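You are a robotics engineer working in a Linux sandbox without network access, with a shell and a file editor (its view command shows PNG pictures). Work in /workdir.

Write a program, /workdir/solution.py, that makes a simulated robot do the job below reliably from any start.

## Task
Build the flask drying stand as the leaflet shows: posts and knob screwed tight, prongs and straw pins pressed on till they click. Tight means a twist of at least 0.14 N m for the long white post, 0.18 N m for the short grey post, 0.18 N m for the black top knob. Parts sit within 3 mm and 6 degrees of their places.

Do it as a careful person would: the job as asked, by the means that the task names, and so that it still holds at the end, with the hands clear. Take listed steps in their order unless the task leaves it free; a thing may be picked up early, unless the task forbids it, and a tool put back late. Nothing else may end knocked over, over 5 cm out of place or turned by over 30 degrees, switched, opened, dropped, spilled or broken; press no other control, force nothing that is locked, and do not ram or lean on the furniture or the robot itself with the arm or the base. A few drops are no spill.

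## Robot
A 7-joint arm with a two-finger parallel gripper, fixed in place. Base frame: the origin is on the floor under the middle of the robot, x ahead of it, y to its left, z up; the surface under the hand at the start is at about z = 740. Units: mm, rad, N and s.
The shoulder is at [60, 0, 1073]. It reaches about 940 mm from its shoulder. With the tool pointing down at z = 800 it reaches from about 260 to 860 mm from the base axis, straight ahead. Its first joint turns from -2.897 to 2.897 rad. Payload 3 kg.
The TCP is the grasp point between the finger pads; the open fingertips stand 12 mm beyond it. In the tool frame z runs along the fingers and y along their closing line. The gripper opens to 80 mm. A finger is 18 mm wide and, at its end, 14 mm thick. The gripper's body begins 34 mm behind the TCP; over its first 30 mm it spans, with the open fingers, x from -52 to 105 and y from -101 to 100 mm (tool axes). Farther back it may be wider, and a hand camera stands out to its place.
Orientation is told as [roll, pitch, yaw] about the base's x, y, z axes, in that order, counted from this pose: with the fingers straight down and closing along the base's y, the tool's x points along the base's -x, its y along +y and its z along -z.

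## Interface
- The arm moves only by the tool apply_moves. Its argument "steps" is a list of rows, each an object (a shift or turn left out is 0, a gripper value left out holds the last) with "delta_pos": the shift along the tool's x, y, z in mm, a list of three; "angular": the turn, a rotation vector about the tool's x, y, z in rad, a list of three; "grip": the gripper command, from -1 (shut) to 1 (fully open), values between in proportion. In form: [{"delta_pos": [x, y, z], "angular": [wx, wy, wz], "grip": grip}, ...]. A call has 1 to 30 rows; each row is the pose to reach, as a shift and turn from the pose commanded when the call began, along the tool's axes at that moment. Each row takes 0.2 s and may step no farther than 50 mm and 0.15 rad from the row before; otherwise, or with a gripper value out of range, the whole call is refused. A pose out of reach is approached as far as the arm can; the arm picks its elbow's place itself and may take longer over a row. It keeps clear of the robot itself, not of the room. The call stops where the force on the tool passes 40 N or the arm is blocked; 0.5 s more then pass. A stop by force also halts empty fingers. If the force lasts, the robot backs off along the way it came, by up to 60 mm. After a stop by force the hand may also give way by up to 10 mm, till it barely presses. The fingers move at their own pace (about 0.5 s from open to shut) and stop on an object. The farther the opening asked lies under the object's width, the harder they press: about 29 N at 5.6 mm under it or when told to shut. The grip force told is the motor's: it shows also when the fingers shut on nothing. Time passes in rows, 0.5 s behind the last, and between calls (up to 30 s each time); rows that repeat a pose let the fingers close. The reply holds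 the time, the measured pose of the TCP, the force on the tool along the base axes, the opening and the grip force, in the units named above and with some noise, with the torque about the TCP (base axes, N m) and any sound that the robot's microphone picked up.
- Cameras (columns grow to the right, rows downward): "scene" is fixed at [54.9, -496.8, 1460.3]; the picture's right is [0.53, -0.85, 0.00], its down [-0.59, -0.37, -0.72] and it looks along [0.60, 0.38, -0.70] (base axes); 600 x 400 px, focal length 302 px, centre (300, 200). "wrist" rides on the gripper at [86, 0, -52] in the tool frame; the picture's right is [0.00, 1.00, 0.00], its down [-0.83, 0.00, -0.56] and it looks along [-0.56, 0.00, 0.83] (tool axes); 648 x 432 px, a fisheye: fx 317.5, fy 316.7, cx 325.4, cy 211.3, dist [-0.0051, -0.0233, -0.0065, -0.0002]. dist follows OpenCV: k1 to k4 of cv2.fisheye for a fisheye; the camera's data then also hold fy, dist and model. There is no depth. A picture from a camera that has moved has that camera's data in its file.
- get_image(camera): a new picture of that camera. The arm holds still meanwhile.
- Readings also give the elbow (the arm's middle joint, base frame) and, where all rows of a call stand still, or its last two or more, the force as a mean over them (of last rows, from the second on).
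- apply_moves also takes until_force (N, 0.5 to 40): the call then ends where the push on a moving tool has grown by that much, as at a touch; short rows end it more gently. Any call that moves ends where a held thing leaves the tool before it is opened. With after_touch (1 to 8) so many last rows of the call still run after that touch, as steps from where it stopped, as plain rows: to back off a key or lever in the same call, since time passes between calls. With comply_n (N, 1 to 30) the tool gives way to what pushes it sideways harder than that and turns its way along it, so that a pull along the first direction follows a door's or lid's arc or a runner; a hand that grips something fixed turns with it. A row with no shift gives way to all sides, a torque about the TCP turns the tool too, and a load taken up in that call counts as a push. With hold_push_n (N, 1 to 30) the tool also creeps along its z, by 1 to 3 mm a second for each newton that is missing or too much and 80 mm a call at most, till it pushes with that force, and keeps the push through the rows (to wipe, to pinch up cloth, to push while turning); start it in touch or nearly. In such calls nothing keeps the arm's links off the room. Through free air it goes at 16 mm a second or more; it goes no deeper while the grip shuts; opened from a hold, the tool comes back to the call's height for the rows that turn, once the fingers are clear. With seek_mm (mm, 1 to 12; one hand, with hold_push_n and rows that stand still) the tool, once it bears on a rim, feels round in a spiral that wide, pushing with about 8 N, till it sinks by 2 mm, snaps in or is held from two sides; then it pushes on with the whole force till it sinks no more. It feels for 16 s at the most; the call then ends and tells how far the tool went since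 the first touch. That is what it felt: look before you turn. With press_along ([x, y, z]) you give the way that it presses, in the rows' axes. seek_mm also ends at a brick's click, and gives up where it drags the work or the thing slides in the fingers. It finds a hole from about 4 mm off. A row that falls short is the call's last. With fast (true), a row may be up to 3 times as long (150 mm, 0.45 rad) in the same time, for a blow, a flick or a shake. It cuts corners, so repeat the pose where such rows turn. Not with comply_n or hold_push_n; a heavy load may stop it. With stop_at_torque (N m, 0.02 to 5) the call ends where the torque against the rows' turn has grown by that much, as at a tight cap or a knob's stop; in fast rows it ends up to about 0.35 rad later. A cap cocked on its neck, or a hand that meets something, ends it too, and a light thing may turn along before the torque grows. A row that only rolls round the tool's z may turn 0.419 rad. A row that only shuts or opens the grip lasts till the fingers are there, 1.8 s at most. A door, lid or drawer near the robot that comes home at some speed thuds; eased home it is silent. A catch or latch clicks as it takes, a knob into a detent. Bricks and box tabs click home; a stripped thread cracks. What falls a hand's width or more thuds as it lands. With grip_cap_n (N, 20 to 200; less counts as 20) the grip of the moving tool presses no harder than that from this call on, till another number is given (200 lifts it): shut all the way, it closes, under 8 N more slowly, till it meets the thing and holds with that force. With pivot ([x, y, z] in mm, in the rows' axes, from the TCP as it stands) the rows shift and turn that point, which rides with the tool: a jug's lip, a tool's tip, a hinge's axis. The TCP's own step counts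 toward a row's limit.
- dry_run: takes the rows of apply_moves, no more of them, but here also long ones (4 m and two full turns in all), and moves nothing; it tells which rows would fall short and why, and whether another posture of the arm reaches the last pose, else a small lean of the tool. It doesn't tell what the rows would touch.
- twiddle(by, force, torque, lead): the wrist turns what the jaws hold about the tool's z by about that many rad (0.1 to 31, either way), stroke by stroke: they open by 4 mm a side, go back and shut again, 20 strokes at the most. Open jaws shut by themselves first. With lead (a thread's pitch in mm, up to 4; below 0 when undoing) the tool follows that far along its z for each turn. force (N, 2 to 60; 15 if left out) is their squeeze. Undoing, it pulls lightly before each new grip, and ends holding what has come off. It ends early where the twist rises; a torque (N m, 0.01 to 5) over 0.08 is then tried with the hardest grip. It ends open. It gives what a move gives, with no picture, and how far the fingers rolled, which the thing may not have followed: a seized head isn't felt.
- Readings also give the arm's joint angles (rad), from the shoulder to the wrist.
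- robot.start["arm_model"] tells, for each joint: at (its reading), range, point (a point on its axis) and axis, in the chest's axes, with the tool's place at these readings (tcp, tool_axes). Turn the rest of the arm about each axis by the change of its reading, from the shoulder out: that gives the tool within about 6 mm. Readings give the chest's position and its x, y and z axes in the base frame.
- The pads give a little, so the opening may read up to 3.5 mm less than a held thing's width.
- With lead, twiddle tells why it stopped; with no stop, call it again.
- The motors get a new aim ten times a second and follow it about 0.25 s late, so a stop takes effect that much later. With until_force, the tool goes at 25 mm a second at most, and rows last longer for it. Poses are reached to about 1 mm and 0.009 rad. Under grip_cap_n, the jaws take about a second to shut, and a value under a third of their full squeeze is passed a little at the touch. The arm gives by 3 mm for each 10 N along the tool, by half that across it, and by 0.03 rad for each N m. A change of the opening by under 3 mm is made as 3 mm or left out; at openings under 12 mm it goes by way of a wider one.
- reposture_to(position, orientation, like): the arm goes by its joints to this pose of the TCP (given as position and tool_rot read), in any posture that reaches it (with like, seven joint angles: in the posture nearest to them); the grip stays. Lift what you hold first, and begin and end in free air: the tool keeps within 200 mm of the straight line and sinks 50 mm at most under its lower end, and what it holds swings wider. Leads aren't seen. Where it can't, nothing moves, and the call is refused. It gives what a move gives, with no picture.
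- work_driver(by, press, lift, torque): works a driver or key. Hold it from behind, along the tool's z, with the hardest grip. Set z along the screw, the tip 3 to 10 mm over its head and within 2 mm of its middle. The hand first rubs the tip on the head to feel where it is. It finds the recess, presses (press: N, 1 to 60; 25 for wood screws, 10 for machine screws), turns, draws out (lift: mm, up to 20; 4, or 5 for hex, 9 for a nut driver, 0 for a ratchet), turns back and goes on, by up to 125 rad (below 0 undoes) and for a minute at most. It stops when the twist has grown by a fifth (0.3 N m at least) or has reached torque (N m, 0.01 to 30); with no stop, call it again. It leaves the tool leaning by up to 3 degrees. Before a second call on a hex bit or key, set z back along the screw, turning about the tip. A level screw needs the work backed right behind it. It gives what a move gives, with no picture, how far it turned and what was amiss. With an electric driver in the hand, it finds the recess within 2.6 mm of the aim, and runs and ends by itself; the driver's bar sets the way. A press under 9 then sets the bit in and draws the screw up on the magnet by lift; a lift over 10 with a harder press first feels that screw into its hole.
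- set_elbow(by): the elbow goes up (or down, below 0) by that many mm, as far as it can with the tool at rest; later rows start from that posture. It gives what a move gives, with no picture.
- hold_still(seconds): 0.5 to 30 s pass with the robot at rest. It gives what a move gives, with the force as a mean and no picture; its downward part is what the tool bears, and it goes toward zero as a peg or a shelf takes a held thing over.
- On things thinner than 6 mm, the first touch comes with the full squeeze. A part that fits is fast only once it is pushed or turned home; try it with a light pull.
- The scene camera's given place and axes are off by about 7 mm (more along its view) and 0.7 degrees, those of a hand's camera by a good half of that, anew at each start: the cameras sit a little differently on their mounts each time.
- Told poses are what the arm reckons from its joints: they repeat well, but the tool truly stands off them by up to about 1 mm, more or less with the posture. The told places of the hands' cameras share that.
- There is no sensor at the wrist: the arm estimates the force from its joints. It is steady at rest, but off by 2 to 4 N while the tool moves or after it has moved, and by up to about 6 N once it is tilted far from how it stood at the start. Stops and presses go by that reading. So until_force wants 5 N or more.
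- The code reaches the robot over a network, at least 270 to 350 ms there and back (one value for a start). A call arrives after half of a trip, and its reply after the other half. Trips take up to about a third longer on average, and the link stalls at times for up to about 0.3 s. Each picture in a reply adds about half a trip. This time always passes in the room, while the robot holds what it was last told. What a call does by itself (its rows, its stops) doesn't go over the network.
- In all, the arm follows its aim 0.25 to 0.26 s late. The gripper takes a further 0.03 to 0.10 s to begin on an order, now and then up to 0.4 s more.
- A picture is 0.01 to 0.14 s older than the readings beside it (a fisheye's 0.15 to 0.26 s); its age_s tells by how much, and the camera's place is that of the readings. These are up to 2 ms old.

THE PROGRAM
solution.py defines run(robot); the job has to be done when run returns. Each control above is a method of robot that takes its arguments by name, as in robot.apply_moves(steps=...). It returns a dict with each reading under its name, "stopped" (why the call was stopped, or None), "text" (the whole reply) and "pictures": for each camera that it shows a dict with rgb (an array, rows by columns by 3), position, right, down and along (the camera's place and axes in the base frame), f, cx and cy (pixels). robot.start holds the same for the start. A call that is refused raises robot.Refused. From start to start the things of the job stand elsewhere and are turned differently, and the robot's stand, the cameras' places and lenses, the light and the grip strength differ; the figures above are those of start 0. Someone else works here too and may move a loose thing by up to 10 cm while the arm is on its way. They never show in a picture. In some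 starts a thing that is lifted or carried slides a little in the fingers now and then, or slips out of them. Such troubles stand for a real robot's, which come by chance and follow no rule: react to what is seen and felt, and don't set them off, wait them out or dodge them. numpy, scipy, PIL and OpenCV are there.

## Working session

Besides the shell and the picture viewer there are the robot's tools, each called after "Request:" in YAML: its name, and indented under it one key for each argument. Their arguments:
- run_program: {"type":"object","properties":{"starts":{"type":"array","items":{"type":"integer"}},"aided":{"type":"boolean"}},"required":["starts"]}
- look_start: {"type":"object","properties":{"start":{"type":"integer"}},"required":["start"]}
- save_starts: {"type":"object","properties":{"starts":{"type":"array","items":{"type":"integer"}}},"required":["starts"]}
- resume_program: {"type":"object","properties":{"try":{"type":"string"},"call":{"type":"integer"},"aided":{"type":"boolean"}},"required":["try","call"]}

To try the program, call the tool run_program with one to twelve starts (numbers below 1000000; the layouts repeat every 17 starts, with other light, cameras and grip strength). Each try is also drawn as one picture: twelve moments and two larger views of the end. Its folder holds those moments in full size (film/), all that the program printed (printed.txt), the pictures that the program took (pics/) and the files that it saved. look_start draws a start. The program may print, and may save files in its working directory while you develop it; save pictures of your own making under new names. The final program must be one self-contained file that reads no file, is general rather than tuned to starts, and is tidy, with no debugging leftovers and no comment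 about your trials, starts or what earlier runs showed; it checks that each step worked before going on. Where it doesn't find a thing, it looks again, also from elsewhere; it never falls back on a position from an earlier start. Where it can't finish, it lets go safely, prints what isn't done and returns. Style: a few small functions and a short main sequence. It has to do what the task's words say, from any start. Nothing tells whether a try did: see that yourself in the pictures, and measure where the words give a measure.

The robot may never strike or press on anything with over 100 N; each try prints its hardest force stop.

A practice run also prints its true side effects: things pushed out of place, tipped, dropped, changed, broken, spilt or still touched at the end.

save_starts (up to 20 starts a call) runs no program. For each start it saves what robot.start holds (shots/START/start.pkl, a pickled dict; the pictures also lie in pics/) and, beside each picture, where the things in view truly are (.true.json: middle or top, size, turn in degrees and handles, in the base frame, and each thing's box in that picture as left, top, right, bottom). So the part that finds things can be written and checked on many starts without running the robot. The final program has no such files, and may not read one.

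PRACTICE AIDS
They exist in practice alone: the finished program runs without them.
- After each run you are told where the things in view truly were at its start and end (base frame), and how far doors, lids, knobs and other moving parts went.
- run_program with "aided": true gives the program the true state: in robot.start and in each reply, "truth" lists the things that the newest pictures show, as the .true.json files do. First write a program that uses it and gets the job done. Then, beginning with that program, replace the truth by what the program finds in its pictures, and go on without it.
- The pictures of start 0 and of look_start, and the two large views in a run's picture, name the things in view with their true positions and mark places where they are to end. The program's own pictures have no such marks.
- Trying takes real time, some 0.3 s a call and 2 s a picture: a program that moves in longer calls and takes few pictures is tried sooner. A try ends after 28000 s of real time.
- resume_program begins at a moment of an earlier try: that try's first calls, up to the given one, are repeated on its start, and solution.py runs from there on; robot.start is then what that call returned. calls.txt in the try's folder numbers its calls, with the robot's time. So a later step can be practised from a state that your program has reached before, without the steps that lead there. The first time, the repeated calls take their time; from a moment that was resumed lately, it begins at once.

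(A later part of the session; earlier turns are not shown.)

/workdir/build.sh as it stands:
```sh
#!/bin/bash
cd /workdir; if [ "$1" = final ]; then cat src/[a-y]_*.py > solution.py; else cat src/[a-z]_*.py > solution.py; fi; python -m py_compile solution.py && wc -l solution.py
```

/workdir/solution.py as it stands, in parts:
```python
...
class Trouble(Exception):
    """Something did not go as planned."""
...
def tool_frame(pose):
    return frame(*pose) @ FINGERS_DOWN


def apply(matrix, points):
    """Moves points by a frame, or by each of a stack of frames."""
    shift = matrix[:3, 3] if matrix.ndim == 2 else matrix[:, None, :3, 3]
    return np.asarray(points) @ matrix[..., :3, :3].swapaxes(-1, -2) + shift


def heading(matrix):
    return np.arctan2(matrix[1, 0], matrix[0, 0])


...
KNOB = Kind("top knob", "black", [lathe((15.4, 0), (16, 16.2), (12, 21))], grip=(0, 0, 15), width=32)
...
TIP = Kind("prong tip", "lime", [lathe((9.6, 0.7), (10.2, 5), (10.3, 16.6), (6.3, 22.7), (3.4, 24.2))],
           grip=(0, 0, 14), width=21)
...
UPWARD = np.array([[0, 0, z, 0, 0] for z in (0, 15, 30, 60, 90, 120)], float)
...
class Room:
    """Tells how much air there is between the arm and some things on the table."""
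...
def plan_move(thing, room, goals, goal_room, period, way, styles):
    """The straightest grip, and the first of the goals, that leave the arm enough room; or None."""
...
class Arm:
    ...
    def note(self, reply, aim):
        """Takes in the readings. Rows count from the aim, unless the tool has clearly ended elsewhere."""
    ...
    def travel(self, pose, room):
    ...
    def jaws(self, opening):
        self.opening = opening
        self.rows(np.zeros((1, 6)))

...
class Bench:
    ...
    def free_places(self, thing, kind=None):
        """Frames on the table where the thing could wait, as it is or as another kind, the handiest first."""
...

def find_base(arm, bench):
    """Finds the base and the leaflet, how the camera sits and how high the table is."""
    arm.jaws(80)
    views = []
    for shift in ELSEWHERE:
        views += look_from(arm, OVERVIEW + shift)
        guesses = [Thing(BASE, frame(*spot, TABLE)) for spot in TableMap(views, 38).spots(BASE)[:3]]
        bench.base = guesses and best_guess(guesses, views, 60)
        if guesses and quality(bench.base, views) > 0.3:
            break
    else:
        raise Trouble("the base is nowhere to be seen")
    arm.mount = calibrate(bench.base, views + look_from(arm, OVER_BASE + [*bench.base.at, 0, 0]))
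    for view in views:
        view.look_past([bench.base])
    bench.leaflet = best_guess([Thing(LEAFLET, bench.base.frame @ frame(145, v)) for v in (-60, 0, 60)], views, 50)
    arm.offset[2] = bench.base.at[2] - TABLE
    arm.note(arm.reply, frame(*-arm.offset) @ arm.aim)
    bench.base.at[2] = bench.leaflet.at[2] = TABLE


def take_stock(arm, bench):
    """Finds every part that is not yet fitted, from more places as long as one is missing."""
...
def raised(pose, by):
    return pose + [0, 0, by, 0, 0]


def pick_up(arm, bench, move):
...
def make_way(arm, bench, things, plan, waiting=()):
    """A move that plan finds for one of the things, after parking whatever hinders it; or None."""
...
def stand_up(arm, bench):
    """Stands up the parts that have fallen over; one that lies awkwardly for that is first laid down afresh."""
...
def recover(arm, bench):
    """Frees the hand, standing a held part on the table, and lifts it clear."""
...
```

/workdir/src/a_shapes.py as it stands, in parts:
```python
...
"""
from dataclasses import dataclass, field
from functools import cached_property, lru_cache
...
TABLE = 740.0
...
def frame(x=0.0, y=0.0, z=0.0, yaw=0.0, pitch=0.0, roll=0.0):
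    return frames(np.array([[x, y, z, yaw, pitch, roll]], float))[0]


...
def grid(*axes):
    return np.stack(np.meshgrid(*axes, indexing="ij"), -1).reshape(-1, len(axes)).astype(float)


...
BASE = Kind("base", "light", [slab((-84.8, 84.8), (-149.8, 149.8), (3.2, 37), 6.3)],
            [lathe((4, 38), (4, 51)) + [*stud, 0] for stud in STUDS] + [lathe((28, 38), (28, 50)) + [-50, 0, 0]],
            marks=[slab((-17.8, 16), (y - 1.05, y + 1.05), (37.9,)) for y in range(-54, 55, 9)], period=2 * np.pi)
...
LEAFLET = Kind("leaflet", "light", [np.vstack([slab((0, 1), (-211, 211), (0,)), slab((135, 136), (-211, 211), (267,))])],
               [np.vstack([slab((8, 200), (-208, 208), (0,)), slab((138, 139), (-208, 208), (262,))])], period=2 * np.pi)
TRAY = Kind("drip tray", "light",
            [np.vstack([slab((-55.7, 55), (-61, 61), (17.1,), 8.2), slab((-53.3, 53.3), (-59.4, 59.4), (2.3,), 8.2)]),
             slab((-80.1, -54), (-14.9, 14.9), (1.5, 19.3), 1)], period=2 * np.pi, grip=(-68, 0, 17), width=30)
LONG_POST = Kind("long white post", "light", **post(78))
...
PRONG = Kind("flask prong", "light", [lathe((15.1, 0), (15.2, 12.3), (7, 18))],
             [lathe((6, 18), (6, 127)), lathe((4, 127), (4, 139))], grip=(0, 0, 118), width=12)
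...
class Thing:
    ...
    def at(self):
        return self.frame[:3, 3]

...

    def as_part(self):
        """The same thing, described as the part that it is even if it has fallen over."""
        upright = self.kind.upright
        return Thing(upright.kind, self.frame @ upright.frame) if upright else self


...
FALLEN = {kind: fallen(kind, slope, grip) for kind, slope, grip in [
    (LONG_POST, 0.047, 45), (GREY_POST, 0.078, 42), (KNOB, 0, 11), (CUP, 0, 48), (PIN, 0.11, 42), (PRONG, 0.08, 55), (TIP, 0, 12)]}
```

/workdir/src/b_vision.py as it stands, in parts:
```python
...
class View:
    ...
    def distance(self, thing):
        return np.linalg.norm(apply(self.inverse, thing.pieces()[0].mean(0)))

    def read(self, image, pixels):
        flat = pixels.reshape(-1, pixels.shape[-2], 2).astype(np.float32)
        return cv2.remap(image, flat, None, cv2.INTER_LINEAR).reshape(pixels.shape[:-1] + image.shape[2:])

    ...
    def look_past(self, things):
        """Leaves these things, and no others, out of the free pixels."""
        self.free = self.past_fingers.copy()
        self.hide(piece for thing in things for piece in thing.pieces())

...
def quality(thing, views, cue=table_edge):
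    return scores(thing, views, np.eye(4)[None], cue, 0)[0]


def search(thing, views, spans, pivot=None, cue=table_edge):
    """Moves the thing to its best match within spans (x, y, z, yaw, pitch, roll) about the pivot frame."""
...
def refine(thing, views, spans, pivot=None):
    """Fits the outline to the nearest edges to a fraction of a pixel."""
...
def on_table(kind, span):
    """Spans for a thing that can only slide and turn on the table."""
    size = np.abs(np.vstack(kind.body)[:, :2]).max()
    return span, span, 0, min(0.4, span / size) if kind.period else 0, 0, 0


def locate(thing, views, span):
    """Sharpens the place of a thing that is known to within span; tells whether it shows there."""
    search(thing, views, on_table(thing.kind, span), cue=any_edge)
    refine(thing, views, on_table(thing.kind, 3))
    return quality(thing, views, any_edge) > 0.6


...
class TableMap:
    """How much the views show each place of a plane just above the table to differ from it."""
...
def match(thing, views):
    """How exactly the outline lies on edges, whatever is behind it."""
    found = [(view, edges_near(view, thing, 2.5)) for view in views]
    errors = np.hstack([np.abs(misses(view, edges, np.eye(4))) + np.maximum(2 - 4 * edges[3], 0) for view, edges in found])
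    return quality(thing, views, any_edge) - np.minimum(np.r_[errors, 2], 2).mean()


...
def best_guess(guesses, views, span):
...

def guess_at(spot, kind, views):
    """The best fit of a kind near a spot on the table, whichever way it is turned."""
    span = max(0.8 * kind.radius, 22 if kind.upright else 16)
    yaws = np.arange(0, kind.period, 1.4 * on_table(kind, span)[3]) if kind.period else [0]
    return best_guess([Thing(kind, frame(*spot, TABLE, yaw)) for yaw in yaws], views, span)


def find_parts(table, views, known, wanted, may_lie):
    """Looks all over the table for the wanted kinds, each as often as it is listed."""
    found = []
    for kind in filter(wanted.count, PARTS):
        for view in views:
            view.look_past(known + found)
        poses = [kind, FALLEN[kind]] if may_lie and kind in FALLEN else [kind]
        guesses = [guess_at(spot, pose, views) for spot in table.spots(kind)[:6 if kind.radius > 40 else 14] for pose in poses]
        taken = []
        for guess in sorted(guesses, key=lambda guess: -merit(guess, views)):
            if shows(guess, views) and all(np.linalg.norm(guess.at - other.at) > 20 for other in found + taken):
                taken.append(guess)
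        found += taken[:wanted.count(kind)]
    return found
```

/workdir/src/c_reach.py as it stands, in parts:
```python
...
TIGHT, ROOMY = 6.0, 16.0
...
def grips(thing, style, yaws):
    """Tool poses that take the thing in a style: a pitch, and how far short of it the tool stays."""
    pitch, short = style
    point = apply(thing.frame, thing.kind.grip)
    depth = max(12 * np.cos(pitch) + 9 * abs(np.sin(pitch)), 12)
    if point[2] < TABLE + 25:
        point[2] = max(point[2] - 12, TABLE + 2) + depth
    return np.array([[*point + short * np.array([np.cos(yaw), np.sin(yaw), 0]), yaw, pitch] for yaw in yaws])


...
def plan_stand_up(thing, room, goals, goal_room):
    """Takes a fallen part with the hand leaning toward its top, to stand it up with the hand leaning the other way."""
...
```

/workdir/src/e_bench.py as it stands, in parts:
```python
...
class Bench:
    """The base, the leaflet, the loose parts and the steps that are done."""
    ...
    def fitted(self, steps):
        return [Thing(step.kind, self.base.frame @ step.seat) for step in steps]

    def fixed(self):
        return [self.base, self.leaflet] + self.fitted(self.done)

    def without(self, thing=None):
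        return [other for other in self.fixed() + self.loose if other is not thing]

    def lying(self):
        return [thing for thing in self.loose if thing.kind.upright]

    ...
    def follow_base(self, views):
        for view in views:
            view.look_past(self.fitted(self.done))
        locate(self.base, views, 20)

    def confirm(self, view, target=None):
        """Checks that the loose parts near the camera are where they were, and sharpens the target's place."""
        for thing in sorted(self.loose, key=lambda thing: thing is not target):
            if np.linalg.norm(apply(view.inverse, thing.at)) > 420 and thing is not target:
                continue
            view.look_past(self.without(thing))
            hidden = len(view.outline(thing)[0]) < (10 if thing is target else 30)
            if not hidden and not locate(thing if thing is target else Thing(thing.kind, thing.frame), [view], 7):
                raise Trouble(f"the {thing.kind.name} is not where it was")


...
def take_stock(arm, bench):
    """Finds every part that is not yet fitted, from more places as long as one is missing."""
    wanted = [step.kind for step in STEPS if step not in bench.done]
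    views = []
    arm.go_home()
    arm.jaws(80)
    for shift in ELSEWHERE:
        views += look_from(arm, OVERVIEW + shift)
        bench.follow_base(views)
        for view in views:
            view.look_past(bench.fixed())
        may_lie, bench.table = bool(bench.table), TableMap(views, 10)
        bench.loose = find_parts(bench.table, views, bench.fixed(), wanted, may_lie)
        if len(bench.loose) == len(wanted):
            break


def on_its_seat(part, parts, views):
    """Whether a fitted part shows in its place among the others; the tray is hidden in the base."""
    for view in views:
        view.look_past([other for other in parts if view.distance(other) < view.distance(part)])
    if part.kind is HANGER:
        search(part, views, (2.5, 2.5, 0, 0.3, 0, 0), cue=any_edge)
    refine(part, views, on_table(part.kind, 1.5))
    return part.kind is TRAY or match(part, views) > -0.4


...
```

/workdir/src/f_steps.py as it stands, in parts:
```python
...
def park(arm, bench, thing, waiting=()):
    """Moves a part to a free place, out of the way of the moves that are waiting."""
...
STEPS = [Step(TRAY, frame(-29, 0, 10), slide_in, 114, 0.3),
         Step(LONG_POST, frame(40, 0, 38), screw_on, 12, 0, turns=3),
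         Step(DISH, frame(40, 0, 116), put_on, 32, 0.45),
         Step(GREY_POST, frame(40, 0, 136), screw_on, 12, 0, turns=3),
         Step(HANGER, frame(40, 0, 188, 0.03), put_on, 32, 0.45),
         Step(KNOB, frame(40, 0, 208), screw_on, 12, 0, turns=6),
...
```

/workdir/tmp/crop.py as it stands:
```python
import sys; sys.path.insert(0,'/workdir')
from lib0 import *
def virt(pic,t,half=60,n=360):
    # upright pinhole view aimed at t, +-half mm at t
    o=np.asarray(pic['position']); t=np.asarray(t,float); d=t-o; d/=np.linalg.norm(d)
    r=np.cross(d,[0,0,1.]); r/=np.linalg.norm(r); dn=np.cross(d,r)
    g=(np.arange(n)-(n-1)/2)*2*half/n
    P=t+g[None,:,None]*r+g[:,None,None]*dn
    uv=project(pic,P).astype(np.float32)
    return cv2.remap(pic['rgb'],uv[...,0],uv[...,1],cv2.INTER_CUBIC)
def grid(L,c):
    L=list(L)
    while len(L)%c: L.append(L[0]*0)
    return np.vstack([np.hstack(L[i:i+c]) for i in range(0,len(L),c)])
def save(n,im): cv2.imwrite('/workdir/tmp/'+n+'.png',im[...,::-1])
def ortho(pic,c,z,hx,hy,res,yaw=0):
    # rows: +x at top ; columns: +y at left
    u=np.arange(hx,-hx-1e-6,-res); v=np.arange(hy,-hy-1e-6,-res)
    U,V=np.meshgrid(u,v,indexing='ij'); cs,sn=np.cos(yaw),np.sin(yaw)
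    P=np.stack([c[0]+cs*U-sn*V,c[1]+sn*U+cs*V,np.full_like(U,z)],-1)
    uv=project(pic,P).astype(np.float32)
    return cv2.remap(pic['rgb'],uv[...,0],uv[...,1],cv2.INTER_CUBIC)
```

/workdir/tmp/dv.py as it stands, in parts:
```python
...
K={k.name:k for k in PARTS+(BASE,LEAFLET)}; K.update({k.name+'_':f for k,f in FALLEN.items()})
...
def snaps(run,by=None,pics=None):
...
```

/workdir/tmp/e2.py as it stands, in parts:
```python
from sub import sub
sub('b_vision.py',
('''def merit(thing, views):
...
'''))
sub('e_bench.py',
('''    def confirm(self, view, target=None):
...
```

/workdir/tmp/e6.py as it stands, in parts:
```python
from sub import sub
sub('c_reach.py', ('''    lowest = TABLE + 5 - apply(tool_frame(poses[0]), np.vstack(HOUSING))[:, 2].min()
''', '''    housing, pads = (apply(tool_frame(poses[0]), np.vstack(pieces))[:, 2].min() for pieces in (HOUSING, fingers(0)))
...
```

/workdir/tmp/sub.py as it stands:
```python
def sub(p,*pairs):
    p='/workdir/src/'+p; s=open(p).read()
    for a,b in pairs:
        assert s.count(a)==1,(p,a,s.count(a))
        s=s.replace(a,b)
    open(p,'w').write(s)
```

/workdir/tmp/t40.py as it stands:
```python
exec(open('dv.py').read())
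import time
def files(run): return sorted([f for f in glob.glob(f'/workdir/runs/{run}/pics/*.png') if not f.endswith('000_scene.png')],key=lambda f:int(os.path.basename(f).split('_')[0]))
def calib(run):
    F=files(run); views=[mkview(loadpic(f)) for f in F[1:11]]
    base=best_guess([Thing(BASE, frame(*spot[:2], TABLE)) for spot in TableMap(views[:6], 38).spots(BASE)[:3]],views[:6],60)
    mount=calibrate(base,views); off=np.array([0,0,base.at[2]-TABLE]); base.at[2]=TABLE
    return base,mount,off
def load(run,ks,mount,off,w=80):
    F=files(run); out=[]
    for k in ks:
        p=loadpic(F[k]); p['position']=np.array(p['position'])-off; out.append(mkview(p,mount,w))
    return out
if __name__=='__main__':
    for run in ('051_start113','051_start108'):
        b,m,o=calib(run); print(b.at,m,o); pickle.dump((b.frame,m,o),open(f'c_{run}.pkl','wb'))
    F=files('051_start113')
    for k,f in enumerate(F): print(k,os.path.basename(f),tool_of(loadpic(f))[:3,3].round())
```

```bash
cd /workdir/tmp; cp ../solution.py final_051.py; cat > e1.py <<'E'
from sub import sub
sub('b_vision.py',
('''def guess_at(spot, kind, views):
    """The best fit of a kind near a spot on the table, whichever way it is turned."""
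    span = max(0.8 * kind.radius, 22 if kind.upright else 16)
    yaws = np.arange(0, kind.period, 1.4 * on_table(kind, span)[3]) if kind.period else [0]
    return best_guess([Thing(kind, frame(*spot, TABLE, yaw)) for yaw in yaws], views, span)
''','''def headings(kind, span):
    """Headings so close together that a search of this span covers the gaps between them."""
    return np.arange(0, kind.period, 1.4 * on_table(kind, span)[3]) if kind.period else [0]


def guess_at(spot, kind, views):
    """The best fit of a kind near a spot on the table, whichever way it is turned."""
    span = max(0.8 * kind.radius, 22 if kind.upright else 16)
    return best_guess([Thing(kind, frame(*spot, TABLE, yaw)) for yaw in headings(kind, span)], views, span)
'''),
('''        found += taken[:wanted.count(kind)]
    return found
''','''        found += taken[:wanted.count(kind)]
    return found


def find_on_base(base, views, known, kind):
    """Looks for a part that has dropped onto the base, standing or lying; returns it in a list, or an empty list."""
    views = sorted(views, key=lambda view: view.distance(base))[:6]
    for view in views:
        view.look_past(known)
    spots = grid(np.linspace(-60, 60, 4), np.linspace(-126, 126, 8), [38])
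    guesses = [Thing(pose, base.frame @ frame(*spot, yaw))
               for pose in filter(None, (kind, FALLEN.get(kind))) for spot in spots for yaw in headings(pose, 22)]
    for guess in guesses:
        search(guess, views[::2], on_table(guess.kind, 22), cue=any_edge)
    likely = sorted(guesses, key=lambda guess: -quality(guess, views, any_edge))[:20]
    for guess in likely:
        refine(guess, views, on_table(guess.kind, 3))
    best = max(likely, key=lambda guess: match(guess, views))
    return [best] if match(best, views) > 0.05 else []
'''))
sub('c_reach.py',
('''    if point[2] < TABLE + 25:
        point[2] = max(point[2] - 12, TABLE + 2) + depth
''','''    lowest = thing.at[2] + (TIGHT + 1 if thing.is_on_base() else 2)
    if point[2] < lowest + 23:
        point[2] = max(point[2] - 12, lowest) + depth
'''))
sub('a_shapes.py',
('''    def as_part(self):''','''    def is_on_base(self):
        return self.at[2] > TABLE + 30

    def as_part(self):'''))
sub('e_bench.py',
('''    def lying(self):''','''    def above_base(self, thing=None):
        return [other for other in self.without(thing) if other.kind not in (BASE, TRAY, LEAFLET)]

    def lying(self):'''),
('''            view.look_past(self.without(thing))
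            hidden''','''            view.look_past(self.above_base(thing) if thing.is_on_base() else self.without(thing))
            hidden'''),
('''    """Finds every part that is not yet fitted, from more places as long as one is missing."""''',
 '''    """Finds every part that is not yet fitted, from more places as long as one is missing, and lastly on the base."""'''),
('''        if len(bench.loose) == len(wanted):
            break
''','''        if len(bench.loose) == len(wanted):
            return
    for kind in Counter(wanted) - Counter(thing.kind for thing in bench.loose):
        bench.loose += find_on_base(bench.base, views, bench.above_base(), kind)
'''),
('''    return part.kind is TRAY or match(part, views) > -0.4''','''    return part.kind is TRAY or match(part, views) > (-0.8 if part.kind in (PRONG, LONG_POST) else -0.4)'''))
sub('a_shapes.py',('from dataclasses import','from collections import Counter\nfrom dataclasses import'))
E
python e1.py; cat t35.py; cat > t42.py <<'E'
exec(open('t40.py').read().replace("__name__=='__main__'","False"))
run='051_start113'; bf,m,o=pickle.load(open(f'c_{run}.pkl','rb')); base=Thing(BASE,bf)
views=load(run,range(35,53),m,o)
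locate(base,views,20); print(base.at)
for n in sys.argv[1:]:
    t=time.time(); r=find_on_base(base,views,[],K[n]); print(n,round(time.time()-t),[(g.at,match(g,views)) for g in r])
E
python t42.py "long white post" & python t42.py "prong tip" "top knob"; wait
```

```text
exec(open('dv.py').read())
import itertools
runs=[r for r in sorted(os.listdir('../runs')) if r[:3] in sys.argv[1].split(',') and os.path.exists(f'../runs/{r}/snaps.pkl')]
for run in runs:
    S=[s for s in snaps(run,by=['look_from']) if s['done']>=9]
    for n,G in itertools.groupby(S,key=lambda s:s['done']):
        G=list(G)[:6]; views=[s['view'] for s in G]; b=Bench(); b.base=G[-1]['fixed'][0]; b.done=STEPS[:n]
        b.follow_base(views); parts=b.fitted(b.done); M=[]
        for p in parts:
            ok=on_its_seat(p,parts,views); M.append(f"{match(p,views):.2f}"+'!!!'*(not ok))
        print(run,n,*M)
[723.81 -19.61 740.  ]
prong tip 10 []
top knob 11 []
[723.81 -19.61 740.  ]
long white post 37 [(array([737.84, -90.83, 778.  ]), np.float64(0.40600940589100964))]
```

```bash
cd /workdir/tmp; cat > t43.py <<'E'
exec(open('t40.py').read().replace("__name__=='__main__'","False"))
for s in sys.argv[1:]:
    run=f'051_start{s}'; base,m,o=calib(run); n=len(files(run))
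    views=load(run,range(n-6,n),m,o)
    b=Bench(); b.base=base; b.done=list(STEPS); b.follow_base(views); parts=b.fitted(b.done); M=[]
    for p in parts:
        ok=on_its_seat(p,parts,views); M.append(f"{match(p,views):.2f}"+'!!!'*(not ok))
    print(s,*M,flush=True)
E
python t43.py 108 102 103 104 105 & python t43.py 106 107 109 110 111; wait
```

```text
108 -0.27 -0.00 0.51 0.44 -0.00 0.53 0.20 0.64 0.66 -0.42 -0.10 -0.39 0.23 0.64 0.60 0.62 0.70
106 -0.38 0.20 0.58 0.50 -0.01 0.59 0.24 0.62 0.67 -0.04 -0.10 0.15 0.11 0.70 0.64 0.76 0.70
102 -0.31 -0.11 0.58 0.45 0.09 0.52 0.31 0.57 0.70 -0.12 -0.04 0.11 0.07 0.57 0.63 0.70 0.62
107 -0.39 -0.06 0.54 0.46 -0.04 0.47 0.23 0.64 0.58 -0.24 -0.11 -0.10 0.14 0.50 0.60 0.64 0.65
103 -0.22 0.01 0.49 0.38 0.02 0.50 0.23 0.61 0.51 0.07 0.31 0.20 0.31 0.59 0.63 0.64 0.60
109 -0.24 0.09 0.56 0.50 -0.00 0.58 0.27 0.65 0.60 -0.03 0.23 0.23 0.23 0.72 0.66 0.71 0.68
104 -0.32 0.07 0.52 0.48 0.04 0.58 0.24 0.59 0.61 0.46 0.42 0.23 0.25 0.60 0.65 0.67 0.58
110 -0.25 0.03 0.50 0.43 0.04 0.59 0.26 0.60 0.49 0.16 0.16 0.18 0.27 0.61 0.63 0.66 0.69
105 -0.26 0.00 0.62 0.48 0.21 0.60 0.21 0.60 0.69 -0.05 -0.17 0.09 -0.01 0.72 0.70 0.72 0.66
111 -0.34 0.14 0.60 0.55 0.09 0.68 0.31 0.77 0.60 0.14 0.21 0.05 0.25 0.74 0.65 0.68 0.67
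```

```bash
cd /workdir/tmp; cat > mk113.py <<'E'
exec(open('t40.py').read().replace("__name__=='__main__'","False"))
run='051_start113'; bf,m,o=pickle.load(open(f'c_{run}.pkl','rb')); base=Thing(BASE,bf)
views=load(run,range(1,7),m,o)
for v in views: v.look_past([base])
leaf=best_guess([Thing(LEAFLET, base.frame @ frame(145, v)) for v in (-60, 0, 60)], views, 50); leaf.at[2]=TABLE
src=''.join(open(f).read() for f in sorted(glob.glob('/workdir/src/[a-z]_*.py')))
src+=f'''
def find_base(arm, bench):
    arm.mount, arm.offset = np.array({m.tolist()}), np.array({o.tolist()})
    arm.note(arm.reply, np.eye(4))
    bench.base, bench.leaflet = Thing(BASE, np.array({bf.tolist()})), Thing(LEAFLET, np.array({leaf.frame.tolist()}))
    bench.done = STEPS[:1]; bench.table = True
'''+open(sys.argv[1]).read()
open('/workdir/solution.py','w').write(src)
E
cat > x113.py <<'E'
def lay(arm, bench, kind, u, v, yaw, tilt, up=3):
    things=[t for t in bench.loose if t.kind is kind]
    move = make_way(arm, bench, things, lambda part, room: plan_move(part, room, bench.free_places(part), room, 0, UPWARD, [(0,0)]))
    pick_up(arm, bench, move)
    target = apply(bench.base.frame, (u, v, 38 + kind.radius*abs(np.sin(tilt)) + up))
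    pose = np.array([0,0,0,yaw,tilt],float); pose[:3] = target - (tool_frame(pose) @ arm.held.frame)[:3,3]
    arm.travel(raised(pose, 60), Room(bench.without())); arm.move(pose, stride=8); arm.held=None; arm.jaws(80); arm.move(raised(pose, 120))
def build(arm, bench):
    find_base(arm, bench)
    def stock():
        for _ in range(3):
            try:
                recover(arm, bench); take_stock(arm, bench)
                print('stock', len(bench.loose), [(t.kind.name, bool(t.kind.upright), t.at.round(1), round(heading(t.frame),2)) for t in bench.loose if t.is_on_base() or t.kind.upright])
                stand_up(arm, bench); return
            except Trouble as t: print('trouble', t)
    stock()
    for jobs in ([(LONG_POST, 5, -10, -1.55, 0.5), (TIP, 10, 60, -3.1, 0.8, 12)], [(PRONG, 5, -70, 1.55, 0.4), (KNOB, 40, -60, -3.1, 0.6, 12)]):
        try:
            for job in jobs: lay(arm, bench, *job)
        except Trouble as t: print('lay', t)
        stock()
    raise Trouble('end of test')
E
python mk113.py x113.py; python -m py_compile ../solution.py
```

```text
(no output)
```

Request:
resume_program:
  try: "051_start113"
  call: 166

```text
start 113: the program ran to its end; ended at 1280 s after 250 calls; force stops 1, the hardest at 57 N; side effects: none; picture: runs/052_start113/film.png
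truly, at the start (base frame, mm): white drip tray middle [479.0, 337.0, 750.0], turned 104.0 degrees; green prong tip middle [586.0, 186.0, 752.0], turned -24.0 degrees; green prong tip middle [781.0, 304.0, 752.0], turned 133.0 degrees; green prong tip middle [731.0, -414.0, 752.0], turned -158.0 degrees; green prong tip middle [846.0, -251.0, 752.0], turned -123.0 degrees; brush cup middle [526.0, 74.0, 776.0], turned -170.0 degrees; green lid dish middle [545.0, -156.0, 750.0], turned 106.0 degrees; seal hanger middle [573.0, -529.0, 750.0], turned -105.0 degrees; flask prong middle [588.0, -50.0, 809.0], turned -99.0 degrees; flask prong middle [850.0, 362.0, 809.0], turned -23.0 degrees; flask prong middle [841.0, -353.0, 809.0], turned 119.0 degrees; flask prong middle [487.0, -305.0, 809.0], turned 1.0 degrees; straw pin middle [853.0, 81.0, 790.0], turned -57.0 degrees; straw pin middle [634.0, 286.0, 790.0], turned -121.0 degrees; long white post middle [651.0, -340.0, 795.0], turned -72.0 degrees; short grey post middle [859.0, -31.0, 782.0], turned -152.0 degrees
truly, at the end (base frame, mm): white drip tray middle [683.0, -19.0, 758.0], turned -90.0 degrees; green prong tip middle [586.0, 186.0, 752.0], turned -24.0 degrees; green prong tip middle [781.0, 304.0, 752.0], turned 133.0 degrees; green prong tip middle [731.0, -414.0, 752.0], turned -158.0 degrees; green prong tip middle [846.0, -251.0, 752.0], turned -123.0 degrees; brush cup middle [481.0, 149.0, 776.0], turned -160.0 degrees; green lid dish middle [545.0, -156.0, 750.0], turned 106.0 degrees; seal hanger middle [573.0, -529.0, 750.0], turned -105.0 degrees; flask prong middle [409.0, -187.0, 809.0], turned -123.0 degrees; flask prong middle [850.0, 362.0, 809.0], turned -23.0 degrees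; flask prong middle [841.0, -353.0, 809.0], turned 119.0 degrees; flask prong middle [872.0, -38.0, 751.0], turned 13.0 degrees; straw pin middle [853.0, 81.0, 790.0], turned -57.0 degrees; straw pin middle [634.0, 286.0, 790.0], turned -121.0 degrees; long white post middle [720.0, -69.0, 833.0], turned -72.0 degrees; short grey post middle [721.0, 244.0, 782.0], turned -110.0 degrees
stock 16 [('long white post', False, array([737.7, -90.8, 778. ]), np.float64(-0.0))]
lay the long white post slipped out of the fingers
stock 16 [('long white post', False, array([721.6, -73.3, 778. ]), np.float64(-0.0))]
lay the arm met something on its way
stock 16 [('long white post', True, array([ 903.9, -102. ,  740. ]), np.float64(2.92)), ('long white post', False, array([719.1, -68.6, 778. ]), np.float64(-0.0))]
trouble the long white post cannot be picked up where it was found
stock 16 [('long white post', True, array([ 903.6, -102.5,  740. ]), np.float64(2.87)), ('long white post', False, array([718.9, -68.5, 778. ]), np.float64(-0.0))]
trouble the long white post cannot be picked up where it was found
stock 16 [('long white post', True, array([ 903.7, -102.2,  740. ]), np.float64(2.9)), ('long white post', False, array([718.9, -68.5, 778. ]), np.float64(-0.0))]
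trouble the long white post cannot be picked up where it was found
Stopped: end of test.
Not done: long white post, lid dish, short grey post, seal hanger, top knob, brush cup, straw pin, straw pin, flask prong, flask prong, flask prong, flask prong, prong tip, prong tip, prong tip, prong tip.
```

```bash
cd /workdir/runs/052_start113; ls -la --time-style=full-iso . | head -20; grep -v '    pic' log.txt | grep -v '\]      ' | cut -c1-220 | grep -v '<   ' | head -70; tail -2 log.txt; ls -la --time-style=full-iso pics | awk '{print $7,$9}' | grep png | sed -n '1p;10p;20p;30p;40p;60p;80p;100p'
```

```text
total 2192
drwxr-xr-x   4 agent agent    4096 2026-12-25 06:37:03.529295506 +0000 .
drwxr-xr-x 182 agent agent    4096 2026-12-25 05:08:09.213535064 +0000 ..
-rw-r--r--   1 agent agent    9610 1970-01-01 00:00:00.000000000 +0000 calls.txt
drwxr-xr-x   2 agent agent    4096 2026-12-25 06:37:03.489295507 +0000 film
-rw-r--r--   1 agent agent 1769741 1970-01-01 00:00:00.000000000 +0000 film.png
-rw-r--r--   1 agent agent   34832 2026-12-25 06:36:09.193297946 +0000 log.txt
drwxr-xr-x   2 agent agent   12288 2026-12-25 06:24:34.577654694 +0000 pics
-rw-r--r--   1 agent agent    1180 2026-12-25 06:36:09.193297946 +0000 printed.txt
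-rw-r--r--   1 agent agent  312743 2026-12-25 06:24:34.629329138 +0000 snaps.pkl
-rw-r--r--   1 agent agent   69643 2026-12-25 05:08:09.219751377 +0000 solution.py
[   0 p  0 t   0.0] > recover 
[   2 p  0 t 402.4] > take_stock 
[  40 p 18 t 526.4] < base [723.76 -19.58 740.  ] -0.0009303272031919449 leaflet [903.48 -19.91 740.  ] mount [-2.01  1.11 -1.69  0.    0.01  0.  ] [0.   0.   1.88]
[  40 p 18 t 526.4] > stand_up 
[  40 p 18 t 526.4] > pick_up ('long white post', array([737.73, -90.77, 778.  ]), (0, 0), array([737.73, -90.77, 857.  ,  -0.13,   0.  ]), array([ 600.  , -284.  ,  819.  ,   -0.48,    0.  ]), 25)
[  43 p 19 t 561.6] < target [738.05 -90.89 778.  ] -0.001
[  45 p 20 t 564.0] < target [738.4 -90.5 778. ] -0.001
[  50 p 20 t 573.1] > recover 
[  52 p 20 t 575.9] > take_stock 
[  90 p 38 t 698.5] < base [723.71 -19.7  740.  ] -0.0010616749450371285 leaflet [903.48 -19.91 740.  ] mount [-2.01  1.11 -1.69  0.    0.01  0.  ] [0.   0.   1.88]
[  90 p 38 t 698.5] > stand_up 
[  90 p 38 t 698.5] > pick_up ('flask prong', array([ 485.7 , -304.63,  740.  ]), (0, 0), array([ 485.7 , -304.63,  858.  ,   -0.62,    0.  ]), array([ 456. , -332. ,  858. ,   -0.7,    0. ]), 25)
[  94 p 39 t 736.4] < target [ 487.4  -304.99  740.  ] 0.0
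[  96 p 40 t 738.8] < target [ 486.01 -303.96  740.  ] 0.0
[ 105 p 40 t 757.8] > pick_up ('top knob', array([ 718.72, -259.56,  740.  ]), (0, 0), array([ 718.72, -259.56,  755.  ,   -1.25,    0.  ]), array([ 720.  , -308.  ,  755.  ,   -0.44,    0.  ]), 25)
[ 110 p 41 t 772.6] < target [ 719.08 -259.42  740.  ] 0.0
[ 112 p 42 t 775.1] < target [ 719.02 -258.76  740.  ] 0.0
[ 119 p 42 t 790.7] > recover 
[ 120 p 42 t 792.3] > set_aside 
[ 123 p 43 t 799.8] > see_held 
[ 123 p 43 t 799.8] < see_held True [ 0.74 -0.17 15.09]
[ 127 p 43 t 807.3] > take_stock 
[ 165 p 61 t 930.1] < base [723.87 -19.54 740.  ] -0.0010673178367767153 leaflet [903.48 -19.91 740.  ] mount [-2.01  1.11 -1.69  0.    0.01  0.  ] [0.   0.   1.88]
[ 165 p 61 t 930.1] > stand_up 
[ 165 p 61 t 930.1] ! stand_up the long white post cannot be picked up where it was found
[ 165 p 61 t 930.1] > recover 
[ 167 p 61 t 963.3] > take_stock 
[ 206 p 79 t1087.9] < base [723.78 -19.62 740.  ] -0.0011173813917097777 leaflet [903.48 -19.91 740.  ] mount [-2.01  1.11 -1.69  0.    0.01  0.  ] [0.   0.   1.88]
[ 206 p 79 t1087.9] > stand_up 
[ 206 p 79 t1087.9] ! stand_up the long white post cannot be picked up where it was found
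[ 206 p 79 t1087.9] > recover 
[ 208 p 79 t1121.0] > take_stock 
[ 246 p 97 t1240.9] < base [723.75 -19.56 740.  ] -0.0012122845832810037 leaflet [903.48 -19.91 740.  ] mount [-2.01  1.11 -1.69  0.    0.01  0.  ] [0.   0.   1.88]
[ 246 p 97 t1240.9] > stand_up 
[ 246 p 97 t1240.9] ! stand_up the long white post cannot be picked up where it was found
[ 246 p 97 t1240.9] > recover 
[ 250 p 97 t1280.0] cpu 4064.677804985
[ 250 p 97 t1280.0]      repos 0 {'position': [520.6, -0.2, 1080.5], 'orientation': [-0.002, 0.295, 0.003], 'like': [0, -0.1, 0, 2.1, 0, 1.4, 0]} [ 520.8   -0.3 1080.3] [-0.    0.29  0.  ] F [-0.  0.  1.] Tz 0.16 w 79.8 j [ 0.03 -0.09 -0.02  2.1  -0.01  1.42 -0.  ]  
[ 250 p 97 t1280.0] cpu 4064.677804985
00:00:00.000000000 204_wrist.png
00:00:00.000000000 224_wrist.png
00:00:00.000000000 247_wrist.png
00:00:00.000000000 278_wrist.png
00:00:00.000000000 302_wrist.png
00:00:00.000000000 373_wrist.png
00:00:00.000000000 425_wrist.png
```

View /workdir/runs/052_start113/film.png

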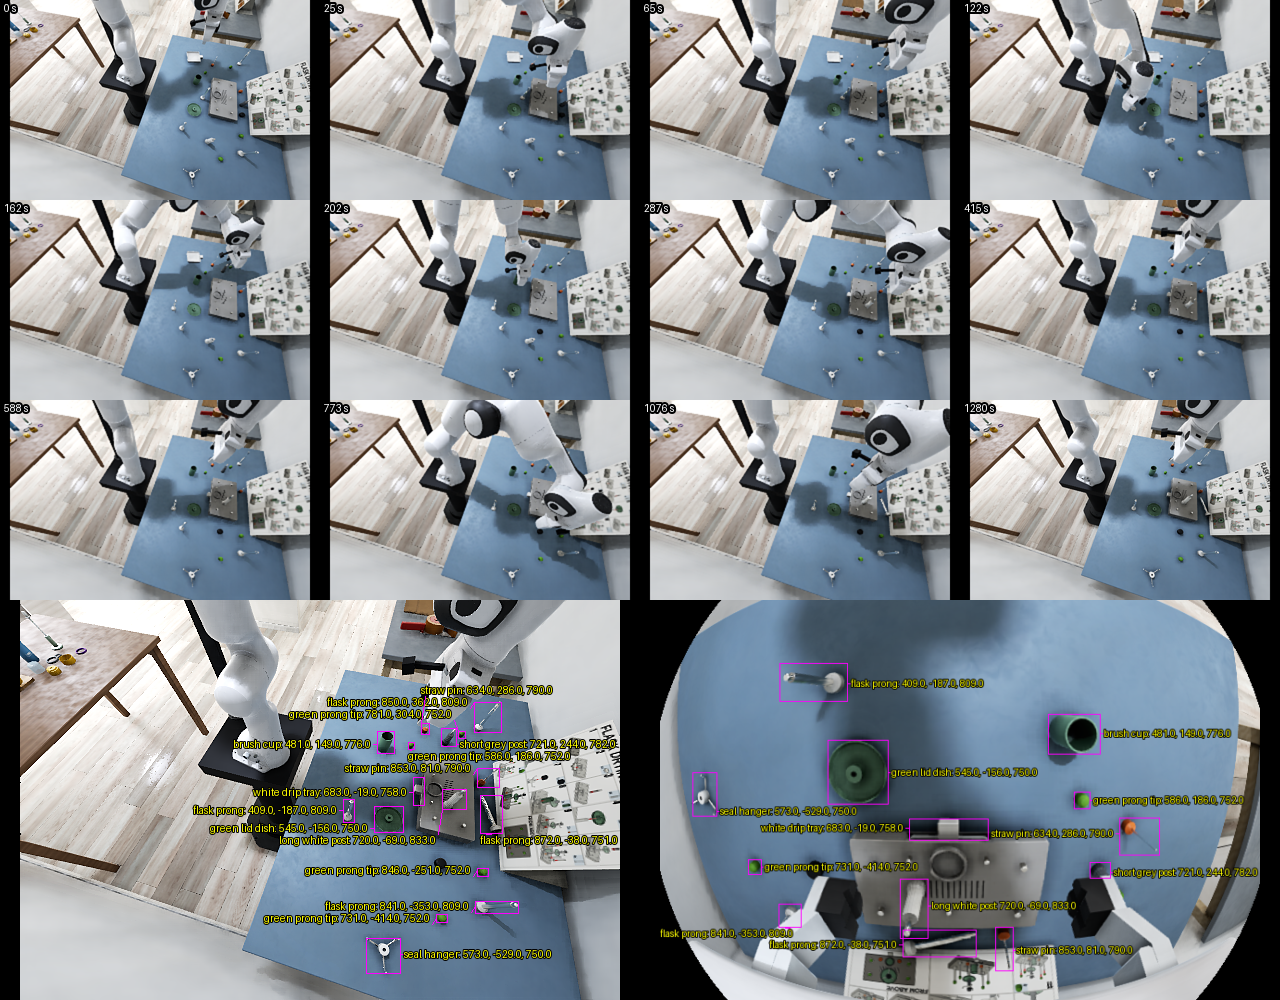

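```bash
cd /workdir/tmp; sed -n '/\[  45 p 20/,/\[  52 p/p' ../runs/052_start113/log.txt | cut -c1-200; grep -h cpu ../runs/049_start*/log.txt | awk '{print $NF}' | tr '\n' ' '; cat > t44.py <<'E'
exec(open('dv.py').read())
import time,cProfile,pstats
S=list(snaps('052_start113',pics=range(80,98))); views=[s['view'] for s in S]; s=S[0]
b=Bench(); b.base,b.leaflet=s['fixed'][:2]; b.done=STEPS[:1]; b.loose=s['loose']
for v in views: v.look_past(b.fixed())
b.table=TableMap(views,10)
t=time.time()
if sys.argv[1]=='a':
    r=find_on_base(b.base,views,b.above_base(),PRONG); print('on base',time.time()-t,flush=True); t=time.time()
    def plan(part, room):
        return plan_stand_up(part, room, b.free_places(part, part.kind.upright.kind), Room(b.without(part)))
    print(make_way(None,b,b.lying(),plan),time.time()-t,flush=True); t=time.time()
    try: park(None,b,b.lying()[0])
    except Exception as e: print(e)
    print('park',time.time()-t)
else:
    for k in (TIP,PRONG):
        r=find_parts(b.table,views,b.fixed(),[k],True); print(k.name,time.time()-t,flush=True); t=time.time()
E
timeout 170 python t44.py a & timeout 170 python t44.py b; wait
```

```text
[  45 p 20 t 564.0]     pic
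[  45 p 20 t 564.0] < target [738.4 -90.5 778. ] -0.001
[  46 p 20 t 566.2]      apply 4  [738.1 -90.2 871.3] [-0.   -0.   -0.14] F [ 1.  1. -1.] Tz 0.12 w 39.9 j [ 0.27  0.71 -0.47  1.65  0.39  0.87 -0.22]  
[  47 p 20 t 567.6]      apply 3  [739.2 -90.7 859.3] [-0.   -0.   -0.14] F [-0.  1.  1.] Tz 0.06 w 39.9 j [ 0.26  0.73 -0.46  1.65  0.4   0.85 -0.22]  
[  48 p 20 t 568.9]      apply 1  [739.2 -90.7 859.4] [-0.   -0.   -0.14] F [1. 1. 1.] Tz 0.05 w 20.3 j [ 0.26  0.73 -0.46  1.65  0.4   0.85 -0.22]  
[  49 p 20 t 570.3]      apply 3  [739.  -90.5 874.7] [-0.   -0.   -0.14] F [-1.  0. -1.] Tz -0.18 w 20.3 j [ 0.26  0.7  -0.47  1.65  0.38  0.88 -0.21]  
[  50 p 20 t 573.1]      apply 18  [734.6 -79.9 918.9] [-0.    0.24 -0.83] F [ 2. -0.  0.] Tz -0.16 w 0.0 j [ 0.25  0.75 -0.54  1.44  0.52  1.29  0.41] stopped in row 9: the held thing left the tool; 
[  50 p 20 t 573.1] > recover 
[  51 p 20 t 574.3]      apply 1  [734.6 -79.9 918.9] [-0.    0.24 -0.83] F [ 2. -0.  0.] Tz -0.17 w 17.8 j [ 0.25  0.75 -0.54  1.44  0.52  1.29  0.41]  
[  52 p 20 t 575.9]      apply 4  [734.9 -80.2 973.8] [-0.    0.24 -0.83] F [1. 0. 0.] Tz -0.03 w 17.8 j [ 0.25  0.69 -0.56  1.39  0.48  1.38  0.45]  
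99.608962918 105.778321764 209.10987966 217.609364458 92.801709176 101.722719248 114.787422275 552.515074806 421.677829274 95.580868919 100.835773316 369.27386239 Traceback (most recent call last):
  File "/workdir/tmp/t44.py", line 3, in <module>
    S=list(snaps('052_start113',pics=range(80,98))); views=[s['view'] for s in S]; s=S[0]
  File "<string>", line 62, in snaps
IndexError: list index out of range
Traceback (most recent call last):
  File "/workdir/tmp/t44.py", line 3, in <module>
    S=list(snaps('052_start113',pics=range(80,98))); views=[s['view'] for s in S]; s=S[0]
  File "<string>", line 62, in snaps
IndexError: list index out of range
```

```bash
cd /workdir/tmp; ls ../runs/052_start113/pics/*.png | wc -l; ls ../runs/052_start113/pics/*.png | head -3; sed -i 's/range(80,98)/range(62,80)/' t44.py; timeout 170 python t44.py a & timeout 170 python t44.py b; wait
```

```text
97
../runs/052_start113/pics/204_wrist.png
../runs/052_start113/pics/207_wrist.png
../runs/052_start113/pics/209_wrist.png
prong tip 44.21805286407471
on base 121.01229596138
None 0.24939584732055664
the long white post cannot be picked up where it was found
park 0.6496903896331787
flask prong 114.25826811790466
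```

```bash
cd /workdir/tmp; python - <<'E'
from sub import sub
sub('e_bench.py',('Counter(thing.kind for thing in bench.loose)','Counter(thing.as_part().kind for thing in bench.loose)'))
E
cd ..; ./build.sh final; diff tmp/final_051.py solution.py; python -c "import solution; print('ok')"; md5sum solution.py; cp solution.py tmp/final_053.py
```

```text
1376 solution.py
4a5
> from collections import Counter
177a179,181
>     def is_on_base(self):
>         return self.at[2] > TABLE + 30
> 
491a496,500
> def headings(kind, span):
>     """Headings so close together that a search of this span covers the gaps between them."""
>     return np.arange(0, kind.period, 1.4 * on_table(kind, span)[3]) if kind.period else [0]
> 
> 
495,496c504
<     yaws = np.arange(0, kind.period, 1.4 * on_table(kind, span)[3]) if kind.period else [0]
<     return best_guess([Thing(kind, frame(*spot, TABLE, yaw)) for yaw in yaws], views, span)
---
>     return best_guess([Thing(kind, frame(*spot, TABLE, yaw)) for yaw in headings(kind, span)], views, span)
514a523,539
> def find_on_base(base, views, known, kind):
>     """Looks for a part that has dropped onto the base, standing or lying; returns it in a list, or an empty list."""
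>     views = sorted(views, key=lambda view: view.distance(base))[:6]
>     for view in views:
>         view.look_past(known)
>     spots = grid(np.linspace(-60, 60, 4), np.linspace(-126, 126, 8), [38])
>     guesses = [Thing(pose, base.frame @ frame(*spot, yaw))
>                for pose in filter(None, (kind, FALLEN.get(kind))) for spot in spots for yaw in headings(pose, 22)]
>     for guess in guesses:
>         search(guess, views[::2], on_table(guess.kind, 22), cue=any_edge)
>     likely = sorted(guesses, key=lambda guess: -quality(guess, views, any_edge))[:20]
>     for guess in likely:
>         refine(guess, views, on_table(guess.kind, 3))
>     best = max(likely, key=lambda guess: match(guess, views))
>     return [best] if match(best, views) > 0.05 else []
> 
> 
637,638c662,664
<     if point[2] < TABLE + 25:
<         point[2] = max(point[2] - 12, TABLE + 2) + depth
---
>     lowest = thing.at[2] + (TIGHT + 1 if thing.is_on_base() else 2)
>     if point[2] < lowest + 23:
>         point[2] = max(point[2] - 12, lowest) + depth
883a910,912
>     def above_base(self, thing=None):
>         return [other for other in self.without(thing) if other.kind not in (BASE, TRAY, LEAFLET)]
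> 
914c943
<             view.look_past(self.without(thing))
---
>             view.look_past(self.above_base(thing) if thing.is_on_base() else self.without(thing))
950c979
<     """Finds every part that is not yet fitted, from more places as long as one is missing."""
---
>     """Finds every part that is not yet fitted, from more places as long as one is missing, and lastly on the base."""
963c992,994
<             break
---
>             return
>     for kind in Counter(wanted) - Counter(thing.as_part().kind for thing in bench.loose):
>         bench.loose += find_on_base(bench.base, views, bench.above_base(), kind)
973c1004
<     return part.kind is TRAY or match(part, views) > -0.4
---
>     return part.kind is TRAY or match(part, views) > (-0.8 if part.kind in (PRONG, LONG_POST) else -0.4)
ok
f4ab8879dcb11a3a455d24153ec1b189  solution.py
```

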